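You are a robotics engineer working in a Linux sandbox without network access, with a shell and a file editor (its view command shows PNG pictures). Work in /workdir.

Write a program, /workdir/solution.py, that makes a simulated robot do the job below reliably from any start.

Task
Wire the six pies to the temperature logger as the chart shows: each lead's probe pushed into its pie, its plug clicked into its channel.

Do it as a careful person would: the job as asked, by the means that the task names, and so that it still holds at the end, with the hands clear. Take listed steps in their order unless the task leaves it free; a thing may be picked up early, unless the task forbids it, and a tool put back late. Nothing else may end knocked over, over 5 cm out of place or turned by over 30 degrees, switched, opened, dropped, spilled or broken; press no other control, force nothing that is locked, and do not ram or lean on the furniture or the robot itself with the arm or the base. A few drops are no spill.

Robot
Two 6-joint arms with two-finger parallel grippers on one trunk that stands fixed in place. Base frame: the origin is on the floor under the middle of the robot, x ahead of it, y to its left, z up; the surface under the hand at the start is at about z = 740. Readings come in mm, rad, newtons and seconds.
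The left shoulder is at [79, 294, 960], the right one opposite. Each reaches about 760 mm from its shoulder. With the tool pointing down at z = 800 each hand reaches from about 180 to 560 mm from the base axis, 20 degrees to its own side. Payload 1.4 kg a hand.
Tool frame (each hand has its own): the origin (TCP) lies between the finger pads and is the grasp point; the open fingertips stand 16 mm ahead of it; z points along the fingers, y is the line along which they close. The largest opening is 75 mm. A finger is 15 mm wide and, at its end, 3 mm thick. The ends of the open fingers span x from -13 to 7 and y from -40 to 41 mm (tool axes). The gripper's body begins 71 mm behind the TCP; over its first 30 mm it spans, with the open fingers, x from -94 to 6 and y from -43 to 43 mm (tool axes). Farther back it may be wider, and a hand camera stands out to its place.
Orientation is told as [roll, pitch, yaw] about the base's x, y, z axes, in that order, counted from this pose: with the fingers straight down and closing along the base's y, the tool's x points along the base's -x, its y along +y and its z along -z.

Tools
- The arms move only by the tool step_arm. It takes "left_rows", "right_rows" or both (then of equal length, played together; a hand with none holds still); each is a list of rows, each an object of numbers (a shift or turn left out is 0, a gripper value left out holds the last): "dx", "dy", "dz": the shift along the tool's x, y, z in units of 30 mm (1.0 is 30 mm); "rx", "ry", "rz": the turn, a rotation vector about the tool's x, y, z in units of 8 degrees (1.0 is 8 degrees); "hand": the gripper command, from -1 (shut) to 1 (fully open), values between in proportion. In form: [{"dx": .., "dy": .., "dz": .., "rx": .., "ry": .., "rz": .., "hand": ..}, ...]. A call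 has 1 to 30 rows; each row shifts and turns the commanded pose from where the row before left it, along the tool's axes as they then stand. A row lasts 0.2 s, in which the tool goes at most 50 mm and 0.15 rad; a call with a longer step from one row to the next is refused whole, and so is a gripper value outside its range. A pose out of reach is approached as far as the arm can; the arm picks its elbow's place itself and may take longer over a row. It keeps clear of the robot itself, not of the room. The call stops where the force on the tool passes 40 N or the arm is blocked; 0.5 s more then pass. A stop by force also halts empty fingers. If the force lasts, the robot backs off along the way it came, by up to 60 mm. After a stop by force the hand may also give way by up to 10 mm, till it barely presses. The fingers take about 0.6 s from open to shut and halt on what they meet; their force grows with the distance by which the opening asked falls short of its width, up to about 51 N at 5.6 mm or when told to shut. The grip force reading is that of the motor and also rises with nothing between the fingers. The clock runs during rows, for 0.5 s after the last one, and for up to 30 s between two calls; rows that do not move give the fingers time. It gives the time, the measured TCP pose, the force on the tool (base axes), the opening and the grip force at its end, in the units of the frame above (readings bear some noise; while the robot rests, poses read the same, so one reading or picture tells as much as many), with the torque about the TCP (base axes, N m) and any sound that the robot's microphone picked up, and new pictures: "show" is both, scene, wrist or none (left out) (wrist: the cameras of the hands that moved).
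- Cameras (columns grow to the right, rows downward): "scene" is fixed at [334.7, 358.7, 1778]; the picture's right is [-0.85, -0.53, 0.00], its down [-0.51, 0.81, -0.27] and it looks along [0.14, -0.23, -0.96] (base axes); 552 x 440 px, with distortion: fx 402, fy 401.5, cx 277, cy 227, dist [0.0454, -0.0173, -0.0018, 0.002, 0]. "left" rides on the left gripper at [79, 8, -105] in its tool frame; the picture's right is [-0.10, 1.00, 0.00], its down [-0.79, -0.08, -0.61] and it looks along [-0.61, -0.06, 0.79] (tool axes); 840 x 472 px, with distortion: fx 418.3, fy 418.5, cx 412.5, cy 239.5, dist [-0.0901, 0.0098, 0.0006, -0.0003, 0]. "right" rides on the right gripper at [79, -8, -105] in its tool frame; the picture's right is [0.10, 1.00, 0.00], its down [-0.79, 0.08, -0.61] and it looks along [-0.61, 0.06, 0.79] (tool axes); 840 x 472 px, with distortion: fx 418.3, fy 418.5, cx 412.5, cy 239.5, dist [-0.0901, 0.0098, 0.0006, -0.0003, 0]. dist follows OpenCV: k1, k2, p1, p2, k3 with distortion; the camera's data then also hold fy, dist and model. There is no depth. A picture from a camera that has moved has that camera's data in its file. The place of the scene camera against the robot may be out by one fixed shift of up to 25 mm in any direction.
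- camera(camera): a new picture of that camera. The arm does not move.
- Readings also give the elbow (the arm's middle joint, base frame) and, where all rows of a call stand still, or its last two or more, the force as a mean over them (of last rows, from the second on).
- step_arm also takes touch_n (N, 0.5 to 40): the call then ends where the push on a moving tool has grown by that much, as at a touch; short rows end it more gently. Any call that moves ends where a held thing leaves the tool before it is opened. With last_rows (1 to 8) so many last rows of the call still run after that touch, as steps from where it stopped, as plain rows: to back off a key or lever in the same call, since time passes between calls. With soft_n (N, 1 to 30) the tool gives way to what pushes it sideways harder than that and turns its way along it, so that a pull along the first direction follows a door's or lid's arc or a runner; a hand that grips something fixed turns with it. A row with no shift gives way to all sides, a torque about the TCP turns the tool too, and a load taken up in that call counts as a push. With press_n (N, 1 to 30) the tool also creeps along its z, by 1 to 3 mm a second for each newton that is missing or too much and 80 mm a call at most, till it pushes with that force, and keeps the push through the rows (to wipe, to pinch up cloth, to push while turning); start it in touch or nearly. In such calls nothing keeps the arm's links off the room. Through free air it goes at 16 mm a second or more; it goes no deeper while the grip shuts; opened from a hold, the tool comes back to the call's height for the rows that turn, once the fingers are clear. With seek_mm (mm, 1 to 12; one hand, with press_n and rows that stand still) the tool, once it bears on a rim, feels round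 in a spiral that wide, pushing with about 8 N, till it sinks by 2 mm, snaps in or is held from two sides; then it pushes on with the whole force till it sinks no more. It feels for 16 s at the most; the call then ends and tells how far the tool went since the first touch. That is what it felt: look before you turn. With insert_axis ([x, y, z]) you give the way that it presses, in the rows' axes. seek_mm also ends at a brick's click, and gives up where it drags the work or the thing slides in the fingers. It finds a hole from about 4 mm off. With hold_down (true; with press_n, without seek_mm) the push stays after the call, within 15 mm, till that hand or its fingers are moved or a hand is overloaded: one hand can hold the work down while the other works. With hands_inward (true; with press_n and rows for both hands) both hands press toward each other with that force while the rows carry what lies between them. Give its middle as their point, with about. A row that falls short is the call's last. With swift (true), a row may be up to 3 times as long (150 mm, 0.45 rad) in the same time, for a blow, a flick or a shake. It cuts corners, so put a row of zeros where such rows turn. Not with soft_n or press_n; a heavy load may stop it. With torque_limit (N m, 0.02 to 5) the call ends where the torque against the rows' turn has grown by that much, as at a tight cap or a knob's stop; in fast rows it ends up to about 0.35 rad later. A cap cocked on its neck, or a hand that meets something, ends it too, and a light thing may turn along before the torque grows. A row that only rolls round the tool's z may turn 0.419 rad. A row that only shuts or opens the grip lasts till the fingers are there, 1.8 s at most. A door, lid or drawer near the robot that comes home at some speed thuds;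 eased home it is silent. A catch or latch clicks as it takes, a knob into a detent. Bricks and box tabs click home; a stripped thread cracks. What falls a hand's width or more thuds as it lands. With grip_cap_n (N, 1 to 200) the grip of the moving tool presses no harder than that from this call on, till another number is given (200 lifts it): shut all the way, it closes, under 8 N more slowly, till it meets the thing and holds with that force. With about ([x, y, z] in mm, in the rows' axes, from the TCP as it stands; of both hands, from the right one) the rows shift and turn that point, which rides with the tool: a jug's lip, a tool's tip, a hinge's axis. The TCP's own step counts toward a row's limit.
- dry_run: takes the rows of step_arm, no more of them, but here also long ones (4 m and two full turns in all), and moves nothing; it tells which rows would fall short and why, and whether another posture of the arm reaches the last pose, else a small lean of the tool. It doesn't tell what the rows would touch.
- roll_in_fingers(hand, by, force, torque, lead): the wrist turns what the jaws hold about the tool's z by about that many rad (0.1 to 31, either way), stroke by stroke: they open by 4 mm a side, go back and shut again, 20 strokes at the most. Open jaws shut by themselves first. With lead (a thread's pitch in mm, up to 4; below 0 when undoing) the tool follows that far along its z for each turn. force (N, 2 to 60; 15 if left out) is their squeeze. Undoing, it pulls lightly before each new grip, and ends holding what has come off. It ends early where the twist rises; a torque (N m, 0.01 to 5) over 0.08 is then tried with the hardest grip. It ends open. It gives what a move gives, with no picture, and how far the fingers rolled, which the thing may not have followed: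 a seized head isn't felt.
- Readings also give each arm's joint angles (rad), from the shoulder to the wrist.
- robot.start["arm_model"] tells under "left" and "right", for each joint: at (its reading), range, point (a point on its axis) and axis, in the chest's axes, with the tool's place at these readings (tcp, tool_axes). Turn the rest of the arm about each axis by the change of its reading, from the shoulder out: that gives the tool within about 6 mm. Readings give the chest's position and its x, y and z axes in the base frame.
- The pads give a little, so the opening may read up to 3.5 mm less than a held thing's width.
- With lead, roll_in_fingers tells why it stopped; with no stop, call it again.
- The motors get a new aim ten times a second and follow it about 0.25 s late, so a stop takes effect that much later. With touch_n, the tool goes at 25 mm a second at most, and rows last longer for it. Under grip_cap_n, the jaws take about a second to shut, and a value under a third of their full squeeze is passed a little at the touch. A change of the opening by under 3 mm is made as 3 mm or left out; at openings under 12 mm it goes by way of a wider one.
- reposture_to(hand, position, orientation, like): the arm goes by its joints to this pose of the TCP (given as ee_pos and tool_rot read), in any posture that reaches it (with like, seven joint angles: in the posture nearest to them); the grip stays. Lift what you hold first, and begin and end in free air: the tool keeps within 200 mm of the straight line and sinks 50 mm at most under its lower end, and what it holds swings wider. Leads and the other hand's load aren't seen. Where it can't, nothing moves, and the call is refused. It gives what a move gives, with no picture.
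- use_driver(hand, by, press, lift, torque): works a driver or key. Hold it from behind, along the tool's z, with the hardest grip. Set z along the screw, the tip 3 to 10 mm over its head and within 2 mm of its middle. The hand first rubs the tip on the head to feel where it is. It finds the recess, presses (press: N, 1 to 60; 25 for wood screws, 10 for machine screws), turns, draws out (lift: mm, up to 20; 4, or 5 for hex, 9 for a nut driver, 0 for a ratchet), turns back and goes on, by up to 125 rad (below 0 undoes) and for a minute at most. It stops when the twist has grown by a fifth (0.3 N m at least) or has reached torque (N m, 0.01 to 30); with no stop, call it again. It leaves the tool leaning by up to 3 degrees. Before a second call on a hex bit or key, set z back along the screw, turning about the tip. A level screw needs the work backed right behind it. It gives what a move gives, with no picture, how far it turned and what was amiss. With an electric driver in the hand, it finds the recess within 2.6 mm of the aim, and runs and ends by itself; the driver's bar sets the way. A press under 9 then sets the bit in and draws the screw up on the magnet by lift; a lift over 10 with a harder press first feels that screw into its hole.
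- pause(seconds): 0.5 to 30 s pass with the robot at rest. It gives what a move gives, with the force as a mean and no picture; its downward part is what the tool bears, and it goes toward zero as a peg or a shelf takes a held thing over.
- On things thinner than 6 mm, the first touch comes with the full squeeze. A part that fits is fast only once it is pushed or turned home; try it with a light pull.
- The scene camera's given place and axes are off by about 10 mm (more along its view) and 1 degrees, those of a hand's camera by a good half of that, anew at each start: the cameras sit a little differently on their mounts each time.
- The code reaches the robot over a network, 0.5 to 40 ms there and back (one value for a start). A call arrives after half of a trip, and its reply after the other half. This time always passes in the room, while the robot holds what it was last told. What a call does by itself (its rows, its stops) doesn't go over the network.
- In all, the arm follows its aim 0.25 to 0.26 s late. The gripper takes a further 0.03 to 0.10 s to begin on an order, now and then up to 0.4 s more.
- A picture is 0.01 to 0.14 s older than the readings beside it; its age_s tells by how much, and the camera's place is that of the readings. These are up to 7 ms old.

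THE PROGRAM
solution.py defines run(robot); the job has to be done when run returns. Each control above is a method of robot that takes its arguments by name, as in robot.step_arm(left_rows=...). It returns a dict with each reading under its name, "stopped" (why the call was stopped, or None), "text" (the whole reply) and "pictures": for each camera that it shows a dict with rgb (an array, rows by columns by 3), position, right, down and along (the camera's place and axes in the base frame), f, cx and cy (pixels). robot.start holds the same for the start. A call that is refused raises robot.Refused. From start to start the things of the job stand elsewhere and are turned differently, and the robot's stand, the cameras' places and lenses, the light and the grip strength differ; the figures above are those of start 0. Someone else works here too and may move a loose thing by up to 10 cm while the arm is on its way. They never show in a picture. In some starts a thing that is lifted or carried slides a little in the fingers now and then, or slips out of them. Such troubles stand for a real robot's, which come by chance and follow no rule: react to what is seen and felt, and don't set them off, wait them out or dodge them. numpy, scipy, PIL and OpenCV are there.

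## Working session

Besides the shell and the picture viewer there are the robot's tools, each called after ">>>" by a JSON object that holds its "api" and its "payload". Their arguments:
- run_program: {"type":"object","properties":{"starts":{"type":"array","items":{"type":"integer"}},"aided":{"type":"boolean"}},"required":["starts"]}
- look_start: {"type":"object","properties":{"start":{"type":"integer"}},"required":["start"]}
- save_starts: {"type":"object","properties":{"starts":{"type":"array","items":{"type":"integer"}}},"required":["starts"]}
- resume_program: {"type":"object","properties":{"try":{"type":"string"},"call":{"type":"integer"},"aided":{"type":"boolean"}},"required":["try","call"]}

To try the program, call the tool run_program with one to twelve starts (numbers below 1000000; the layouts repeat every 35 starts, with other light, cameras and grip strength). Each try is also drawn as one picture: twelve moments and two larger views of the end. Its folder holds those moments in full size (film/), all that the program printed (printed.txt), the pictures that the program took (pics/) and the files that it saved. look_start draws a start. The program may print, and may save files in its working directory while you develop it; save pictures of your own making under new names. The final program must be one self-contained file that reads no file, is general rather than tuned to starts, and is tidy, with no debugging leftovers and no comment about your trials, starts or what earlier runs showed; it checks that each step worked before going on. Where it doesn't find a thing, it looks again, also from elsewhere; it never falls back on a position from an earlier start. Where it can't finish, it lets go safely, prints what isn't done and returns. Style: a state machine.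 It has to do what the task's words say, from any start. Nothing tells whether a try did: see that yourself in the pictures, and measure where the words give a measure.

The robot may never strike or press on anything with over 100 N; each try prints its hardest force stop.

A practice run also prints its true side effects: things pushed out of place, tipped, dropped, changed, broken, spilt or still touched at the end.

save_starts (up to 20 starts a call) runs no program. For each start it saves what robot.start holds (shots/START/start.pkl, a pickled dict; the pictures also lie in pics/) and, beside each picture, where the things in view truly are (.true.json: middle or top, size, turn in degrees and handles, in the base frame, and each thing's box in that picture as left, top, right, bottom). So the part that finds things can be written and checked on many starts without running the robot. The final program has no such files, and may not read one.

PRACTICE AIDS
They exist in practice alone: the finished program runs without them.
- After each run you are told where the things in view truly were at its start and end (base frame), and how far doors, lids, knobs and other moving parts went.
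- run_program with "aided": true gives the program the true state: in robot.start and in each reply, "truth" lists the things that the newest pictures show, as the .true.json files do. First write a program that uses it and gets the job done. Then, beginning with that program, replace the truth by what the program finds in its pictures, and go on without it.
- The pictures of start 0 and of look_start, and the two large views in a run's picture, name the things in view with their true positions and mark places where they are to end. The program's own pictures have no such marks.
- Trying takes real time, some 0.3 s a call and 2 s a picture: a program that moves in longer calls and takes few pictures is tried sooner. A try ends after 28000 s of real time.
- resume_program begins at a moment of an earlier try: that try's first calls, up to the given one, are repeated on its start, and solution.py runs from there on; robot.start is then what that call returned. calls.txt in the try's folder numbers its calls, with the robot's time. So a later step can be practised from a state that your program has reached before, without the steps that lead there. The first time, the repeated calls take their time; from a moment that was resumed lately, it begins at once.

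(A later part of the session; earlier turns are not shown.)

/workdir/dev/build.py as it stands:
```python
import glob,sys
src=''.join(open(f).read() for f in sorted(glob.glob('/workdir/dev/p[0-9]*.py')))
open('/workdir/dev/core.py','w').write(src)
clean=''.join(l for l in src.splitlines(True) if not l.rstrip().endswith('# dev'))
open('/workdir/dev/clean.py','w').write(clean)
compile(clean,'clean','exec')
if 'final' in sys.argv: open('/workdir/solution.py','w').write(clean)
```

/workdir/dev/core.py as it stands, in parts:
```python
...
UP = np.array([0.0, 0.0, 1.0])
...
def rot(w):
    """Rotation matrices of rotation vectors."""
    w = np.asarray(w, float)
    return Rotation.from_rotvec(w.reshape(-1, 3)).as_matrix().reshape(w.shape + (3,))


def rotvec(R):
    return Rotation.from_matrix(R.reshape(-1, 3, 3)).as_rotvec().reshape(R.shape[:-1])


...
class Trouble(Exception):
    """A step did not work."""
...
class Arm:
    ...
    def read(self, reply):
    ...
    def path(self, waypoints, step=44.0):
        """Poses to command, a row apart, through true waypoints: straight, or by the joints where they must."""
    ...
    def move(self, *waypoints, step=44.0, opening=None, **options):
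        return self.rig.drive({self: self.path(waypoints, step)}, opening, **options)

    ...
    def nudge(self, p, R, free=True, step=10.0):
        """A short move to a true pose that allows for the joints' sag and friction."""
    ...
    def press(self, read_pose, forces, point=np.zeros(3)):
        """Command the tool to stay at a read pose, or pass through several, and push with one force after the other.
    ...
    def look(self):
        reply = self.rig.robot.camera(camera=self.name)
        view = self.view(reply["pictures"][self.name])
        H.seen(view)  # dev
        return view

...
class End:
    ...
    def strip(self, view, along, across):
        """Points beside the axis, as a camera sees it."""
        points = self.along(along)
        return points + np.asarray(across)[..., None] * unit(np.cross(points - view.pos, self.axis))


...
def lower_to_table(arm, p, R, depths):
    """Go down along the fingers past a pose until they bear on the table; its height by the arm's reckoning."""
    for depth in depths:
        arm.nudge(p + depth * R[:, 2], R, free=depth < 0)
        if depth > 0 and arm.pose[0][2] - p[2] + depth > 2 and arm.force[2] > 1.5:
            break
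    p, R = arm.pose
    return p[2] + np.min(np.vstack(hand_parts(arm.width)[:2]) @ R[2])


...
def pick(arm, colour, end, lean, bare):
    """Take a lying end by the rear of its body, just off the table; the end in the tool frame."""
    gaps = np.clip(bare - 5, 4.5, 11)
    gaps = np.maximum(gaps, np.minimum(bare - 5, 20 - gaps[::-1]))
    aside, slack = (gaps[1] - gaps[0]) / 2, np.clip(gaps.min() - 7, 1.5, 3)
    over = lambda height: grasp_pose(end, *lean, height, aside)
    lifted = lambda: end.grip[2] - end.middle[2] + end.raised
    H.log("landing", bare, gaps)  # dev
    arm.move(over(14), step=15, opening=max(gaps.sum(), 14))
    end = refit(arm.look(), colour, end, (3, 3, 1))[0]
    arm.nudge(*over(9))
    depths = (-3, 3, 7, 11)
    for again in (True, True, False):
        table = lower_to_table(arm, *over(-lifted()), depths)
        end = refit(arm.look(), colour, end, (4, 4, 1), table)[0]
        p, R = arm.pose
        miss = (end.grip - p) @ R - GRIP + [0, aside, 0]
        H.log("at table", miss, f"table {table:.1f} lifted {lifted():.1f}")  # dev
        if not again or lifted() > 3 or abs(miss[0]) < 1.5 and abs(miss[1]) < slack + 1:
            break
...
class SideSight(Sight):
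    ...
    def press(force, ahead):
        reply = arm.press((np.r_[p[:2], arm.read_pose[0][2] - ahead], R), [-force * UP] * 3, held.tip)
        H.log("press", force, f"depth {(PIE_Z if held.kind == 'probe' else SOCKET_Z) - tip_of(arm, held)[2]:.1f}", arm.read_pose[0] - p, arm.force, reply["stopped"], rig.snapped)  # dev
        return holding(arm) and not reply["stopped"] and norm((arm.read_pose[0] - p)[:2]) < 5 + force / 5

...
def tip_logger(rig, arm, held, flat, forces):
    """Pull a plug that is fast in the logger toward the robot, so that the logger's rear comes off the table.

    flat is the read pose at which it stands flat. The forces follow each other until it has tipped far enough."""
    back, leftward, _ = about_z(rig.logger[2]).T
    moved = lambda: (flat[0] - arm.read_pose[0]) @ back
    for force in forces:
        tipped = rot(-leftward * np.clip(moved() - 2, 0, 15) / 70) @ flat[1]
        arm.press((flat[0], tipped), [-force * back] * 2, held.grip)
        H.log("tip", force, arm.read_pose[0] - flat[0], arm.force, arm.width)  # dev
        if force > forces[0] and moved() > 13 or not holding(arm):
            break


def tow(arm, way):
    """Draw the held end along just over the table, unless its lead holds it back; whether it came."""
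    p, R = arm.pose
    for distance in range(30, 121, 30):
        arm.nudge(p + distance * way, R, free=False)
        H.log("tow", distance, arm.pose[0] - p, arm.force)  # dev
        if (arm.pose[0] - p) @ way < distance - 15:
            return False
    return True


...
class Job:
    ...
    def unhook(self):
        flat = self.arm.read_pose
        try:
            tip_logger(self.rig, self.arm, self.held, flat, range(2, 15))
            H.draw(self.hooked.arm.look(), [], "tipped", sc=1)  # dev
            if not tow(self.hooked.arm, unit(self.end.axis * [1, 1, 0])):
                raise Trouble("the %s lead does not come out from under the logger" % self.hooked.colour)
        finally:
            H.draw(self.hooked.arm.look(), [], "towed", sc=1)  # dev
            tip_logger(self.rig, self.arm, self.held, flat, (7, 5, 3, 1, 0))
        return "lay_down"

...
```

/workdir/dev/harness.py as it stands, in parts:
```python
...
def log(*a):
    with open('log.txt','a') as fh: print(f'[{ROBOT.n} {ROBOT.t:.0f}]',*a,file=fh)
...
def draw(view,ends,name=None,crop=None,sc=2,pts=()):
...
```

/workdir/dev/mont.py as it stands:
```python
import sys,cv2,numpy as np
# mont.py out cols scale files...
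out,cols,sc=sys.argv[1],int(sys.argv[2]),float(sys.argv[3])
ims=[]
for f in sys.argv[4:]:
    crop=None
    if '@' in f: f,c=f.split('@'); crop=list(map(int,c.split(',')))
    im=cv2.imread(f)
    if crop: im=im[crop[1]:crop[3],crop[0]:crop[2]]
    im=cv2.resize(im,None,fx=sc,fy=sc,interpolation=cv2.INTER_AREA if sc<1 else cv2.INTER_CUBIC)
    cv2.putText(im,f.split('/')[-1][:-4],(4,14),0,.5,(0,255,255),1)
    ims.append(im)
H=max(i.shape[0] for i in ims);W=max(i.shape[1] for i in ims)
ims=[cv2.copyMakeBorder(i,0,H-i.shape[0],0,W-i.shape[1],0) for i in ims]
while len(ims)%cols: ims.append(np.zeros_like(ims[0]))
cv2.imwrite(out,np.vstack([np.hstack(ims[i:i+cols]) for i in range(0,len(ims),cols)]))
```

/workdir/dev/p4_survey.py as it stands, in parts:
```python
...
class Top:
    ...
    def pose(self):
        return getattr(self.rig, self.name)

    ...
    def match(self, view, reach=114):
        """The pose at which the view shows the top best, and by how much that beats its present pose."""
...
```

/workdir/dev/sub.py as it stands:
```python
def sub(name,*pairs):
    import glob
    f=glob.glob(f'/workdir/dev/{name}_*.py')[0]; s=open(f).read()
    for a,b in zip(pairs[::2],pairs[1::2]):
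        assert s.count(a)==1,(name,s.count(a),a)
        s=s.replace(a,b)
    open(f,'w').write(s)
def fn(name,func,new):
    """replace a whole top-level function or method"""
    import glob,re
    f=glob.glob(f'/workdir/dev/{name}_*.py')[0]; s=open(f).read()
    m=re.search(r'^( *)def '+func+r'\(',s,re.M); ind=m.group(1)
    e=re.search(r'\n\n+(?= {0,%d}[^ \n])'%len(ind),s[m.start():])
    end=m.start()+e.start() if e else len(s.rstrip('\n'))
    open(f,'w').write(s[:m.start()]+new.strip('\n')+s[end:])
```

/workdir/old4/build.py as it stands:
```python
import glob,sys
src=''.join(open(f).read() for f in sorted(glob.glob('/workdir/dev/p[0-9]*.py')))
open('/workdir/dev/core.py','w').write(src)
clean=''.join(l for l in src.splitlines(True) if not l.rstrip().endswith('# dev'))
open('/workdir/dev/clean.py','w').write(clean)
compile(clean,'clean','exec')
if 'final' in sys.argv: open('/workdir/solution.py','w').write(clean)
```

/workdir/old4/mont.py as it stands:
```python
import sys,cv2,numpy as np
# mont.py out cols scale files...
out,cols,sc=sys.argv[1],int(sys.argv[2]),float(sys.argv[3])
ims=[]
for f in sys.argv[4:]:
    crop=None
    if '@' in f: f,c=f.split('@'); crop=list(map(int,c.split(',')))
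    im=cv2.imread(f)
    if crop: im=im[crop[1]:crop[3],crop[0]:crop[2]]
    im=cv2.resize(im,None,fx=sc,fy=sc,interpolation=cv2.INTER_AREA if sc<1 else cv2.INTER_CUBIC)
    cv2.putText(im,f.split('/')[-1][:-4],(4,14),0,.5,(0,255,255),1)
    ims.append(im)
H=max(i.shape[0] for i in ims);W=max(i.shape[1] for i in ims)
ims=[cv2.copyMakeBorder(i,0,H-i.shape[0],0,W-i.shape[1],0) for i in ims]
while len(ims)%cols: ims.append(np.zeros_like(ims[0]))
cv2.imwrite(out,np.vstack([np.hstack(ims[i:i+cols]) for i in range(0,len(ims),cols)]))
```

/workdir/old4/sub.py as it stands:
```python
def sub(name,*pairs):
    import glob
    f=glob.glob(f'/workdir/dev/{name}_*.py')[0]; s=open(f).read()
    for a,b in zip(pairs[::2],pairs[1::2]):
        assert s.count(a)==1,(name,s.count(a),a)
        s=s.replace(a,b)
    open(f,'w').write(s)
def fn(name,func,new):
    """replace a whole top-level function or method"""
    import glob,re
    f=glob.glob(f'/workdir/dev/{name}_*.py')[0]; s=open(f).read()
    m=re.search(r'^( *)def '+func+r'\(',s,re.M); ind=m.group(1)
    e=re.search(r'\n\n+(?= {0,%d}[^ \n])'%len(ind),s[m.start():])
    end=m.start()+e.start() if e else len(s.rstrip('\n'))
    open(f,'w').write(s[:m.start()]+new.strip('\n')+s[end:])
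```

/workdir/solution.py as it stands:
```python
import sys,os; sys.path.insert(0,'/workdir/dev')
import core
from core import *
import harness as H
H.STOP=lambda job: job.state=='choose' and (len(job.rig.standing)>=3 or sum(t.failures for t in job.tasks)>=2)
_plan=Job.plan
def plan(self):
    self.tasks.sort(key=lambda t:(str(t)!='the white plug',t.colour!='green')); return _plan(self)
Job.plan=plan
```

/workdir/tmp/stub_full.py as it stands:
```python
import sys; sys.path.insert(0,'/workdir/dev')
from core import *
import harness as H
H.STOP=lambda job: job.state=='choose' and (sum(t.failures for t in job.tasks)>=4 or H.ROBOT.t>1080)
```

View /workdir/tmp/m.png

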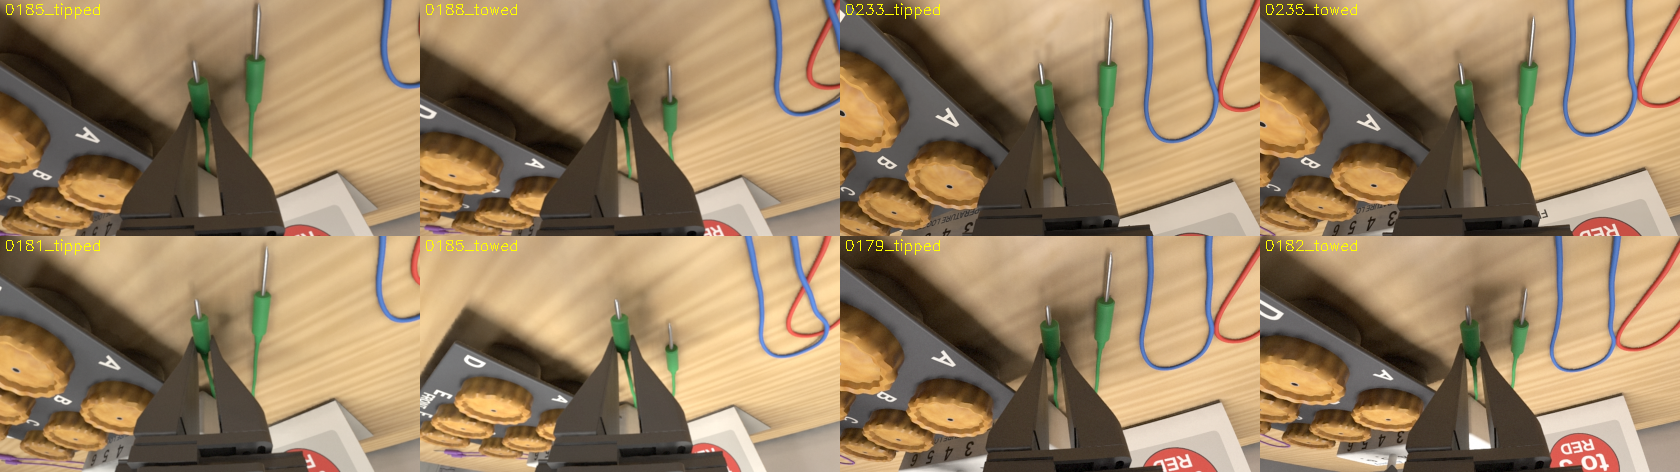

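```bash
cd /workdir && grep -n -B3 -A1 "RESYNC" runs/038_start416/log.txt | cut -c1-200 | head -40; cat > tmp/e.py <<'E'
import sys,re; sys.path.insert(0,'/workdir/dev')
from sub import *
sub('p7','''        tipped = rot(-leftward * np.clip(moved() - 2, 0, 15) / 70) @ flat[1]
        arm.press((flat[0], tipped), [-force * back] * 2, held.grip)
''','''        tipped = rot(-leftward * np.clip(moved() + force / 3, 0, 18) / 70) @ flat[1]
        arm.press((flat[0], tipped), [force * (.5 * UP - back)] * 2, held.grip)
''','moved() > 13 or','moved() > 10 + .6 * force or','< distance - 15:','< distance - 25:','range(30, 121, 30)','range(20, 121, 20)',
'arm.force, arm.width)  # dev','arm.force, arm.torque * 10, np.degrees(rotvec(arm.read_pose[1] @ flat[1].T)), arm.width)  # dev')
sub('p8','range(2, 15)','range(3, 21)','(7, 5, 3, 1, 0)','(10, 8, 6, 4, 2, 0)','H.draw(self.hooked.arm.look(), [], "tipped", sc=1)','H.draw(self.arm.look(), [], "tipped", sc=1)',
'''        flat = self.arm.read_pose
''','''        flat = self.arm.read_pose
        H.draw(self.arm.look(), [], "flat", sc=1)  # dev
''')
E
python3 tmp/e.py && python3 dev/build.py && sed -i 's/^H.STOP=.*/H.STOP=lambda job: job.state=="approach" and len(job.rig.standing)>=1/' solution.py
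```

```text
93-[179 154] press 28 depth 21.1 [ -8.3  -3.4 -14.2] [-1.3 -0.9 26.6] None False
94-[181 155] press 32 depth 23.4 [ -8.8  -3.8 -16.4] [-7.7 -2.9 34.4] None False
95-[183 156] press 36 depth 25.5 [ -9.5  -4.4 -18.5] [-7.4 -3.  36.9] None True
96:[185 157] RESYNC right stopped in row 2 (right hand): the force on the tool passed its limit at 40 N (the readings are from after the stop); the commanded pose is now the measured one [124.4  70.2 
97-[185 157] press 36 depth 12.6 [-2.3  1.8 -6. ] [-0.8  0.6  3.8] stopped in row 2 (right hand): the force on the tool passed its limit at 40 N (the readings are from after the stop); the commanded p
--
185-[290 240] nudge right asked 41.5 left [  5.6 -18.5 -27.8] F [-3.2  0.7  0.9]
186-[291 240] watch [-2.7  0.1 17.7] swing 88.4 q0.79 seen1.00 w11.5
187-[291 240] aim 64 lead 26.0 lever 3.1 slid [-3.9  0.1  6.4] [-3.2  0.7  0.9] 5.7
188:[292 242] RESYNC right stopped in row 5 (left hand): the held thing left the tool; the commanded pose is now the measured one [1.6 2.4 5.7] ['t: 241.6', 'heard: thud', 'stops so far: 1, the hardes
189-[292 242] nudge right asked 38.0 left [-4.  -1.2 -1.9] F [0.3 0.4 2.1]
--
206-[313 265] refit [-2.2  2.1  0. ] -32.4 q0.92 seen1.00
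207-[313 265] STATE green_plug_pick cpu13
208-[313 265] landing [7.5 7.5] [4.5 4.5]
209:[314 266] RESYNC left None [-2.4  3.4 22.6] ['t: 266.0', 'stops so far: 1, the hardest at 40 N']
210-[316 267] refit [ 0.1 -1.9  0. ] -32.5 q0.86 seen1.00
211:[317 268] RESYNC left stopped in row 4 (left hand): the force on the tool passed its limit at 41 N (the readings are from after the stop); the commanded pose is now the measured one [-7.5  1.2 48.
212-[317 268] nudge left asked 23.3 left [  8.1  -1.7 -29.8] F [ 0.8 -1.5  2. ]
213-[318 270] nudge left asked 36.8 left [  5.9  -1.  -26.2] F [-1.7  1.6 33.9]
214:[319 271] RESYNC left stopped in row 5 (left hand): the force on the tool passed its limit at 43 N (the readings are from after the stop); the commanded pose is now the measured one [-12.8  -1.3  
215-[319 271] nudge left asked 32.8 left [ 10.6  -2.9 -41.6] F [-0.4 -0.7  1.5]
216:[320 273] RESYNC left stopped in row 5 (left hand): the force on the tool passed its limit at 40 N (the readings are from after the stop); the commanded pose is now the measured one [-13.8   0.9  
217-[320 273] nudge left asked 46.9 left [ 14.6  -3.2 -45.1] F [ 1.5 -1.1  1.5]
218:[321 274] RESYNC left stopped in row 6 (left hand): the force on the tool passed its limit at 44 N (the readings are from after the stop); the commanded pose is now the measured one [-15.6  -1.6  
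219-[321 274] nudge left asked 51.3 left [ 15.3  -3.1 -50.3] F [-0.4  0.6  2.2]
```

>>> {"api": "run_program", "payload": {"starts": [404,451], "aided": true}}

```text
start 404: the program ran to its end; ended at 191 s after 235 calls; force stops 0; side effects: none; picture: runs/039_start404/film.png
truly, at the start (base frame, mm): red lead middle [385.0, 367.0, 743.0]; red probe middle [267.0, 433.0, 746.0], turned -111.0 degrees; red plug middle [260.0, 395.0, 746.0], turned -111.0 degrees; blue lead middle [402.0, 318.0, 744.0]; blue probe middle [272.0, 345.0, 746.0], turned -102.0 degrees; blue plug middle [275.0, 313.0, 746.0], turned -94.0 degrees; green lead middle [487.0, 126.0, 743.0]; green probe middle [390.0, 218.0, 746.0], turned -125.0 degrees; green plug middle [373.0, 184.0, 746.0], turned -125.0 degrees; black lead middle [388.0, -177.0, 743.0]; black probe middle [254.0, -187.0, 746.0], turned -77.0 degrees; black plug middle [268.0, -222.0, 746.0], turned -77.0 degrees; white lead middle [452.0, -241.0, 743.0]; white probe middle [321.0, -270.0, 746.0], turned -69.0 degrees; white plug middle [340.0, -304.0, 746.0], turned -69.0 degrees; purple lead middle [465.0, -354.0, 743.0]
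truly, at the end (base frame, mm): red lead middle [385.0, 367.0, 743.0]; blue lead middle [402.0, 318.0, 744.0]; blue probe middle [272.0, 345.0, 746.0], turned -102.0 degrees; blue plug middle [275.0, 313.0, 746.0], turned -94.0 degrees; green lead middle [405.0, 185.0, 743.0]; green probe middle [337.0, 281.0, 746.0], turned -120.0 degrees; green plug middle [276.0, 251.0, 746.0], turned -122.0 degrees; black lead middle [384.0, -176.0, 743.0]; black probe middle [247.0, -189.0, 746.0], turned -77.0 degrees; black plug middle [268.0, -222.0, 746.0], turned -77.0 degrees; white lead middle [479.0, -113.0, 781.0]; white probe middle [331.0, -228.0, 746.0], turned 129.0 degrees; white plug middle [465.0, -30.0, 807.0], turned -43.0 degrees; purple lead middle [465.0, -354.0, 743.0]; purple probe middle [350.0, -423.0, 746.0], turned -51.0 degrees; purple plug middle [379.0, -448.0, 746.0], turned -51.0 degrees
not done: the green plug, the green probe, the black probe, the black plug, the white probe, the purple plug, the purple probe, the blue probe, the blue plug, the red probe, the red plug

start 451: the program ran to its end; ended at 185 s after 227 calls; force stops 0; side effects: none; picture: runs/039_start451/film.png
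truly, at the start (base frame, mm): red lead middle [446.0, 317.0, 743.0]; red probe middle [325.0, 382.0, 746.0], turned -112.0 degrees; red plug middle [324.0, 342.0, 746.0], turned -107.0 degrees; blue lead middle [449.0, 243.0, 743.0]; blue probe middle [320.0, 282.0, 746.0], turned -101.0 degrees; blue plug middle [322.0, 244.0, 746.0], turned -95.0 degrees; green lead middle [540.0, 118.0, 743.0]; green probe middle [430.0, 195.0, 746.0], turned -116.0 degrees; green plug middle [419.0, 158.0, 746.0], turned -116.0 degrees; black lead middle [447.0, -178.0, 743.0]; black probe middle [313.0, -186.0, 746.0], turned -78.0 degrees; black plug middle [327.0, -222.0, 746.0], turned -78.0 degrees; white lead middle [578.0, -228.0, 743.0]; white probe middle [445.0, -215.0, 746.0], turned -87.0 degrees; white plug middle [452.0, -253.0, 746.0], turned -87.0 degrees; purple lead middle [443.0, -416.0, 743.0]
truly, at the end (base frame, mm): red lead middle [446.0, 317.0, 743.0]; red probe middle [325.0, 382.0, 746.0], turned -112.0 degrees; red plug middle [324.0, 342.0, 746.0], turned -107.0 degrees; blue lead middle [449.0, 243.0, 743.0]; blue probe middle [320.0, 282.0, 746.0], turned -101.0 degrees; blue plug middle [322.0, 244.0, 746.0], turned -95.0 degrees; green lead middle [461.0, 163.0, 743.0]; green probe middle [384.0, 230.0, 746.0], turned -104.0 degrees; green plug middle [318.0, 212.0, 746.0], turned -109.0 degrees; black lead middle [440.0, -177.0, 743.0]; black probe middle [303.0, -189.0, 746.0], turned -76.0 degrees; black plug middle [325.0, -222.0, 746.0], turned -76.0 degrees; white lead middle [568.0, -124.0, 787.0]; white probe middle [429.0, -218.0, 746.0], turned 117.0 degrees; white plug middle [521.0, -45.0, 807.0], turned -79.0 degrees; purple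 lead middle [443.0, -416.0, 743.0]
not done: the green plug, the green probe, the black probe, the black plug, the white probe, the purple plug, the purple probe, the blue probe, the blue plug, the red probe, the red plug
```

```bash
cd /workdir && for k in 404 451 ; do echo $k; grep -e "] tip" -e "] tow" -e MOVED -e TROUBLE -e match runs/039_start$k/log.txt | cut -d' ' -f3- | tr -s ' ' | cut -c1-120 ; done;  python3 dev/mont.py tmp/m.png 4 0.5 $(for k in 404 451; do ls runs/039_start$k/dbg/*{flat,tipped,towed}.png; ls runs/039_start$k/dbg/*ends.png | tail -2 | head -1; done)
```

```text
404
tip 3 [-2.4 1.7 0. ] [ 4.1 1.2 -0.1] [-0.9 0.6 0.1] [ 0.6 -0.6 0.4] 10.4
tip 4 [-3.9 2. -0.4] [4.6 1.5 1.1] [-0.5 0.9 0.4] [ 0.8 -2.4 0.4] 10.4
tip 5 [-4.8 1.9 -0.4] [ 5.3 0.6 -0.3] [-0.4 1.1 0.2] [ 1.1 -3.4 0.6] 10.4
tip 6 [-5.4 2.3 -0.4] [ 6.3 0.3 -2.3] [-0.4 1.5 0.3] [ 1.2 -4.1 0.5] 10.4
tip 7 [-5.7 2.6 -0.5] [ 6.5 0.8 -1.6] [ 0. 1.7 -0.3] [ 1.3 -4.8 0.6] 10.4
tip 8 [-6.3 2.6 -0.5] [ 6.7 0. -3.2] [-0.1 0.7 0.2] [ 1.3 -5.3 0.7] 10.4
tip 9 [-6.5 3. -0.5] [ 6.9 0.2 -0.9] [0. 1.9 0. ] [ 1. -5.7 0.6] 10.4
tip 10 [-6.8 3.2 -0.5] [ 8.7 0.6 -2.9] [ 0. 1.6 -0.2] [ 0.9 -6.3 0.7] 10.4
tip 11 [-7.1 3.5 -0.6] [ 8.9 1.1 -2.6] [0.1 0.7 0.4] [ 1.1 -7.1 0.6] 10.4
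tip 12 [-7.2 3.7 -0.7] [10.4 -0.4 -1.6] [-0.4 1.4 0. ] [ 1. -7.2 0.8] 10.4
tip 13 [-10.5 3.5 -0.8] [ 6.9 -1. -0.4] [-0.5 -0.1 0.3] [ 0.8 -7.1 0.9] 10.4
tip 14 [-13.4 3.8 -0.5] [ 7.4 -0.9 0.3] [-0.5 0.5 -0.2] [ 0.7 -9.5 1.5] 10.4
tip 15 [-16. 4.3 -0.1] [ 5.9 -0.9 1.6] [-0.1 1.5 0. ] [ 0.6 -11.6 1.7] 10.4
tip 16 [-16.7 4.4 0. ] [ 7.7 -2.4 -0.3] [0.5 0.9 0. ] [ 0.6 -11.9 1.7] 10.4
tip 17 [-16.8 4.5 0. ] [ 9.1 -1.6 -0.9] [-0.3 1. -0.2] [ 0.6 -11.9 1.7] 10.4
tip 18 [-18.2 4.7 0. ] [ 6.9 -2.4 -1.2] [-0.3 -0.5 -0.3] [ 0.3 -11.7 2. ] 10.4
tip 19 [-18.3 4.8 0.1] [ 8.4 -2.3 -1.7] [ 0.5 -0.7 -0.5] [ 0.4 -11.6 2. ] 10.4
tip 20 [-18.7 4.9 0.1] [ 9.4 -0.9 -1.8] [-0.4 -0.6 -0.1] [ 0.4 -11.7 2. ] 10.4
tow 20 [-16.5 8.5 -1.3] [ 1.5 -0.5 -1.8]
tow 40 [-33.9 21. -1.2] [ 1.4 -0.1 -0.6]
tow 60 [-44.5 29.4 -0.4] [ 1.9 -0.1 -1.3]
tow 80 [-58.3 39.3 1.8] [ 2.3 -1.8 -0.5]
tow 100 [-81.6 51.8 0.1] [ 0.3 -0.5 -0.6]
tow 120 [-99.9 65.2 -0.4] [-0.4 -2. 1.2]
tip 10 [-15.4 3.7 -0.6] [ 2.3 -1.9 1.1] [0.5 1.8 0.1] [ 0.4 -12.1 1.5] 10.4
tip 8 [-14.7 3.4 -0.4] [ 0.6 -1.5 0.5] [ 0.2 0.8 -0.5] [ 0.5 -12. 1.5] 10.4
tip 6 [-10.5 2.8 -1.4] [ 0.2 -1. 0.8] [ 1. 2.5 -0.4] [ 0.8 -11.9 0.8] 10.4
tip 4 [-8.4 2.8 -1.3] [-3. -2.3 0.9] [ 1.1 -1. 0.5] [ 0.3 -8.3 1. ] 10.4
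tip 2 [-6.1 1.3 -0.5] [-1.5 -1.6 -0.2] [ 0.2 -0.4 -0.5] [ 0. -6.5 0.7] 10.4
tip 0 [-4.9 0.1 -0.6] [-5.8 -3.1 0.7] [ 1.6 -1.3 0.2] [-0.2 -4.6 0.6] 10.4
451
tip 3 [-2.4 2. 0. ] [3.1 1. 0.8] [-0.4 -0.1 -0.1] [ 0.4 -0.4 0.4] 10.3
tip 4 [-3.4 2.1 0. ] [5.8 1.1 0.5] [0. 0.4 0. ] [ 0.3 -2.2 0.4] 10.3
tip 5 [-4.7 2.1 -0.4] [ 6.3 1.3 -0.7] [-0.5 0.8 -0.5] [ 0.5 -3.1 0.5] 10.3
tip 6 [-5.7 2.6 -0.7] [ 5.4 -0.7 -0.1] [-0.2 1. 0.2] [ 0.2 -3.8 0.4] 10.3
tip 7 [-6.8 2.5 -0.9] [ 6.3 -0.2 -0.1] [-0.4 1.6 0.5] [ 0.6 -4.8 0.5] 10.3
tip 8 [-7.2 2.6 -1.3] [ 3.9 -0.9 -0.9] [-0.4 1. -0.5] [ 0.6 -6. 0.5] 10.3
tip 9 [-7.4 3.1 -1.1] [ 7.4 0.2 -0.9] [-0.5 1.5 -0.6] [ 0.6 -6.6 0.6] 10.3
tip 10 [-7.8 3.3 -1.4] [ 7.9 -0.4 -1.9] [0.2 1.5 0.1] [ 0.5 -6.9 0.5] 10.3
tip 11 [-8. 3.2 -1.5] [ 7.3 -0.2 -2. ] [-0.3 2. -0.2] [ 0.6 -7.4 0.7] 10.3
tip 12 [-8.4 3.4 -1.5] [ 9.3 -0.7 -2.6] [-0.1 1.9 0.3] [ 0.7 -7.9 0.6] 10.3
tip 13 [-8.5 3.8 -1.3] [10.6 -1. -2.6] [-0.1 1.7 0.3] [ 0.5 -8.1 0.8] 10.3
tip 14 [-14.8 3.9 -1.7] [ 7.9 -1.4 -0.9] [ 0. 0.2 -0.5] [-0.1 -7.8 1.1] 10.3
tip 15 [-18.3 4.6 -1.1] [ 8.9 -2.6 0.7] [0.1 2.3 0.2] [ -0.2 -10.9 1.4] 10.3
tip 16 [-18.7 4.7 -1.3] [ 6.7 -2.7 -0.2] [0. 1.3 0. ] [ -0.2 -10.9 1.4] 10.3
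tip 17 [-19. 4.7 -1.6] [ 6.8 -2.4 -2.7] [ 0.2 0. -0.5] [ -0.3 -10.7 1.6] 10.3
tip 18 [-19.2 4.9 -1.5] [ 8.4 -3.7 -1.3] [0.5 0.1 0.2] [ -0.3 -10.7 1.6] 10.3
tip 19 [-20.1 5.3 -1.7] [ 3.4 -5.5 -0.7] [ 0. -1.8 -0.9] [ -0.4 -10.7 1.8] 10.3
tip 20 [-20. 5.3 -1.2] [ 8.7 -2.5 -1.4] [ 0.4 -1. -0.4] [ -0.4 -10.7 1.8] 10.3
tow 20 [-16.8 7.6 -0.6] [ 2.1 -1.3 0.6]
tow 40 [-34.8 15.4 -0.4] [ 1.2 -1. -0.6]
tow 60 [-47.6 22.7 -0.7] [ 1.8 -0.7 -1. ]
tow 80 [-68. 31.7 0.1] [ 1.1 -0.6 -1.4]
tow 100 [-89.8 40.7 -0.7] [ 1.6 -0.4 -0.6]
tow 120 [-107.9 49.4 -0.9] [ 1.2 -1.3 -0.7]
tip 10 [-17.5 4. -1.6] [ 2.9 -0.8 -0.9] [ 0.4 1.4 -0.4] [ -0.3 -11.6 1.3] 10.3
tip 8 [-15.7 3.7 -1.4] [ 4.7 -0.7 1.1] [1. 2.9 1.3] [ 0. -11.6 1. ] 10.3
tip 6 [-12.5 2.8 -2.3] [ 2.1 -0.6 -0.2] [1.6 2.4 0.2] [ 0.2 -11.6 0.7] 10.3
tip 4 [-10.6 1.9 -1.6] [ 2.9 0.7 -1.7] [ 0.7 -0.7 -0.9] [-0.3 -9.8 0.5] 10.3
tip 2 [-9.1 0.9 -1.4] [-2.1 -1.3 -0.5] [ 1. -0.8 -0.3] [-0.4 -7.7 0.6] 10.3
tip 0 [-7.4 0. -1.2] [-4. -1.8 0.6] [ 1. -0.4 -0.4] [-0.6 -6.1 0.4] 10.3
```

View /workdir/tmp/m.png

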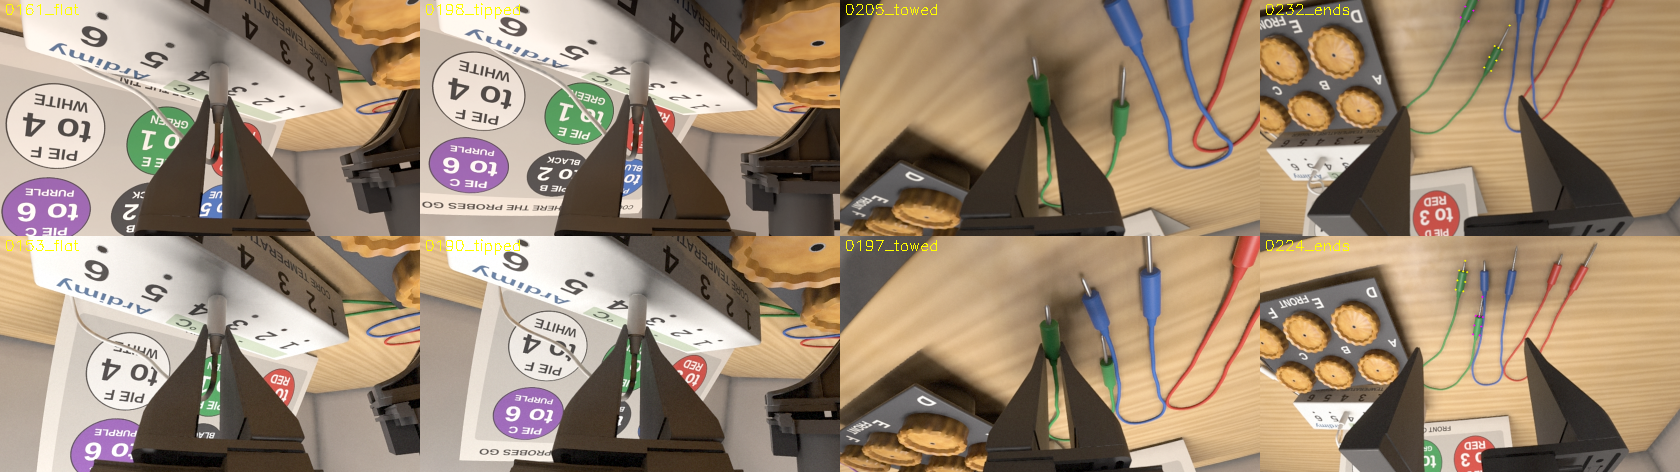

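```bash
cd /workdir && cat > tmp/e.py <<'E'
import sys,re; sys.path.insert(0,'/workdir/dev')
from sub import *
sub('p7','moved() > 10 + .6 * force or','moved() > 15 or','range(20, 121, 20)','range(18, 91, 18)')
sub('p8','range(3, 21)','range(3, 27)','(10, 8, 6, 4, 2, 0)','(10, 8, 6, 4, 2, 0, 0)')
sub('p5','''        arm.nudge(p + depth * R[:, 2], R, free=depth < 0)
''','''        if arm.nudge(p + depth * R[:, 2], R, free=depth < 0)["stopped"] or arm.force[2] > 22:
            raise Trouble("something is in the %s hand's way" % arm.name)
''','''    arm.move(over(14), step=15, opening=max(gaps.sum(), 14))
''','''    arm.move(over(14), step=15, opening=max(gaps.sum(), 14))
    if arm.pose[0][2] > over(14)[0][2] + 12:
        raise Trouble("something is in the %s hand's way" % arm.name)
''')
E
python3 tmp/e.py && python3 dev/build.py && cp tmp/stub_full.py solution.py && sed -i 's/>1080/>1250/' solution.py && python3 - <<'E'
import glob,collections,re
c=collections.defaultdict(list)
for d in sorted(glob.glob('runs/0*_start*')):
    try: last=open(d+'/log.txt').read().strip().split('\n')[-1]
    except: continue
    m=re.match(r'\[\d+ (\d+)\]',last)
    if m and int(m.group(1))>600: c[int(d.split('start')[1])%35].append(d[5:8])
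print(sorted(c.items())); print([k for k in range(35) if k not in c])
E
df -h /workdir | tail -1
```

```text
[(0, ['017', '027']), (1, ['017', '025']), (2, ['017', '024', '025']), (3, ['025']), (5, ['017', '025']), (6, ['027', '032']), (7, ['025']), (8, ['017', '025']), (9, ['025']), (10, ['027']), (11, ['027']), (12, ['027']), (13, ['027']), (14, ['032']), (15, ['027']), (16, ['027']), (17, ['031']), (18, ['031']), (19, ['031', '032']), (20, ['031', '032']), (21, ['027']), (22, ['031', '032']), (23, ['031', '032']), (24, ['031']), (25, ['031', '032']), (26, ['027']), (27, ['027']), (28, ['031', '032']), (29, ['031', '032']), (30, ['031']), (31, ['032']), (32, ['032']), (33, ['032']), (34, ['027'])]
[4]
/dev/vda        252G   16G   66G  20% /
```

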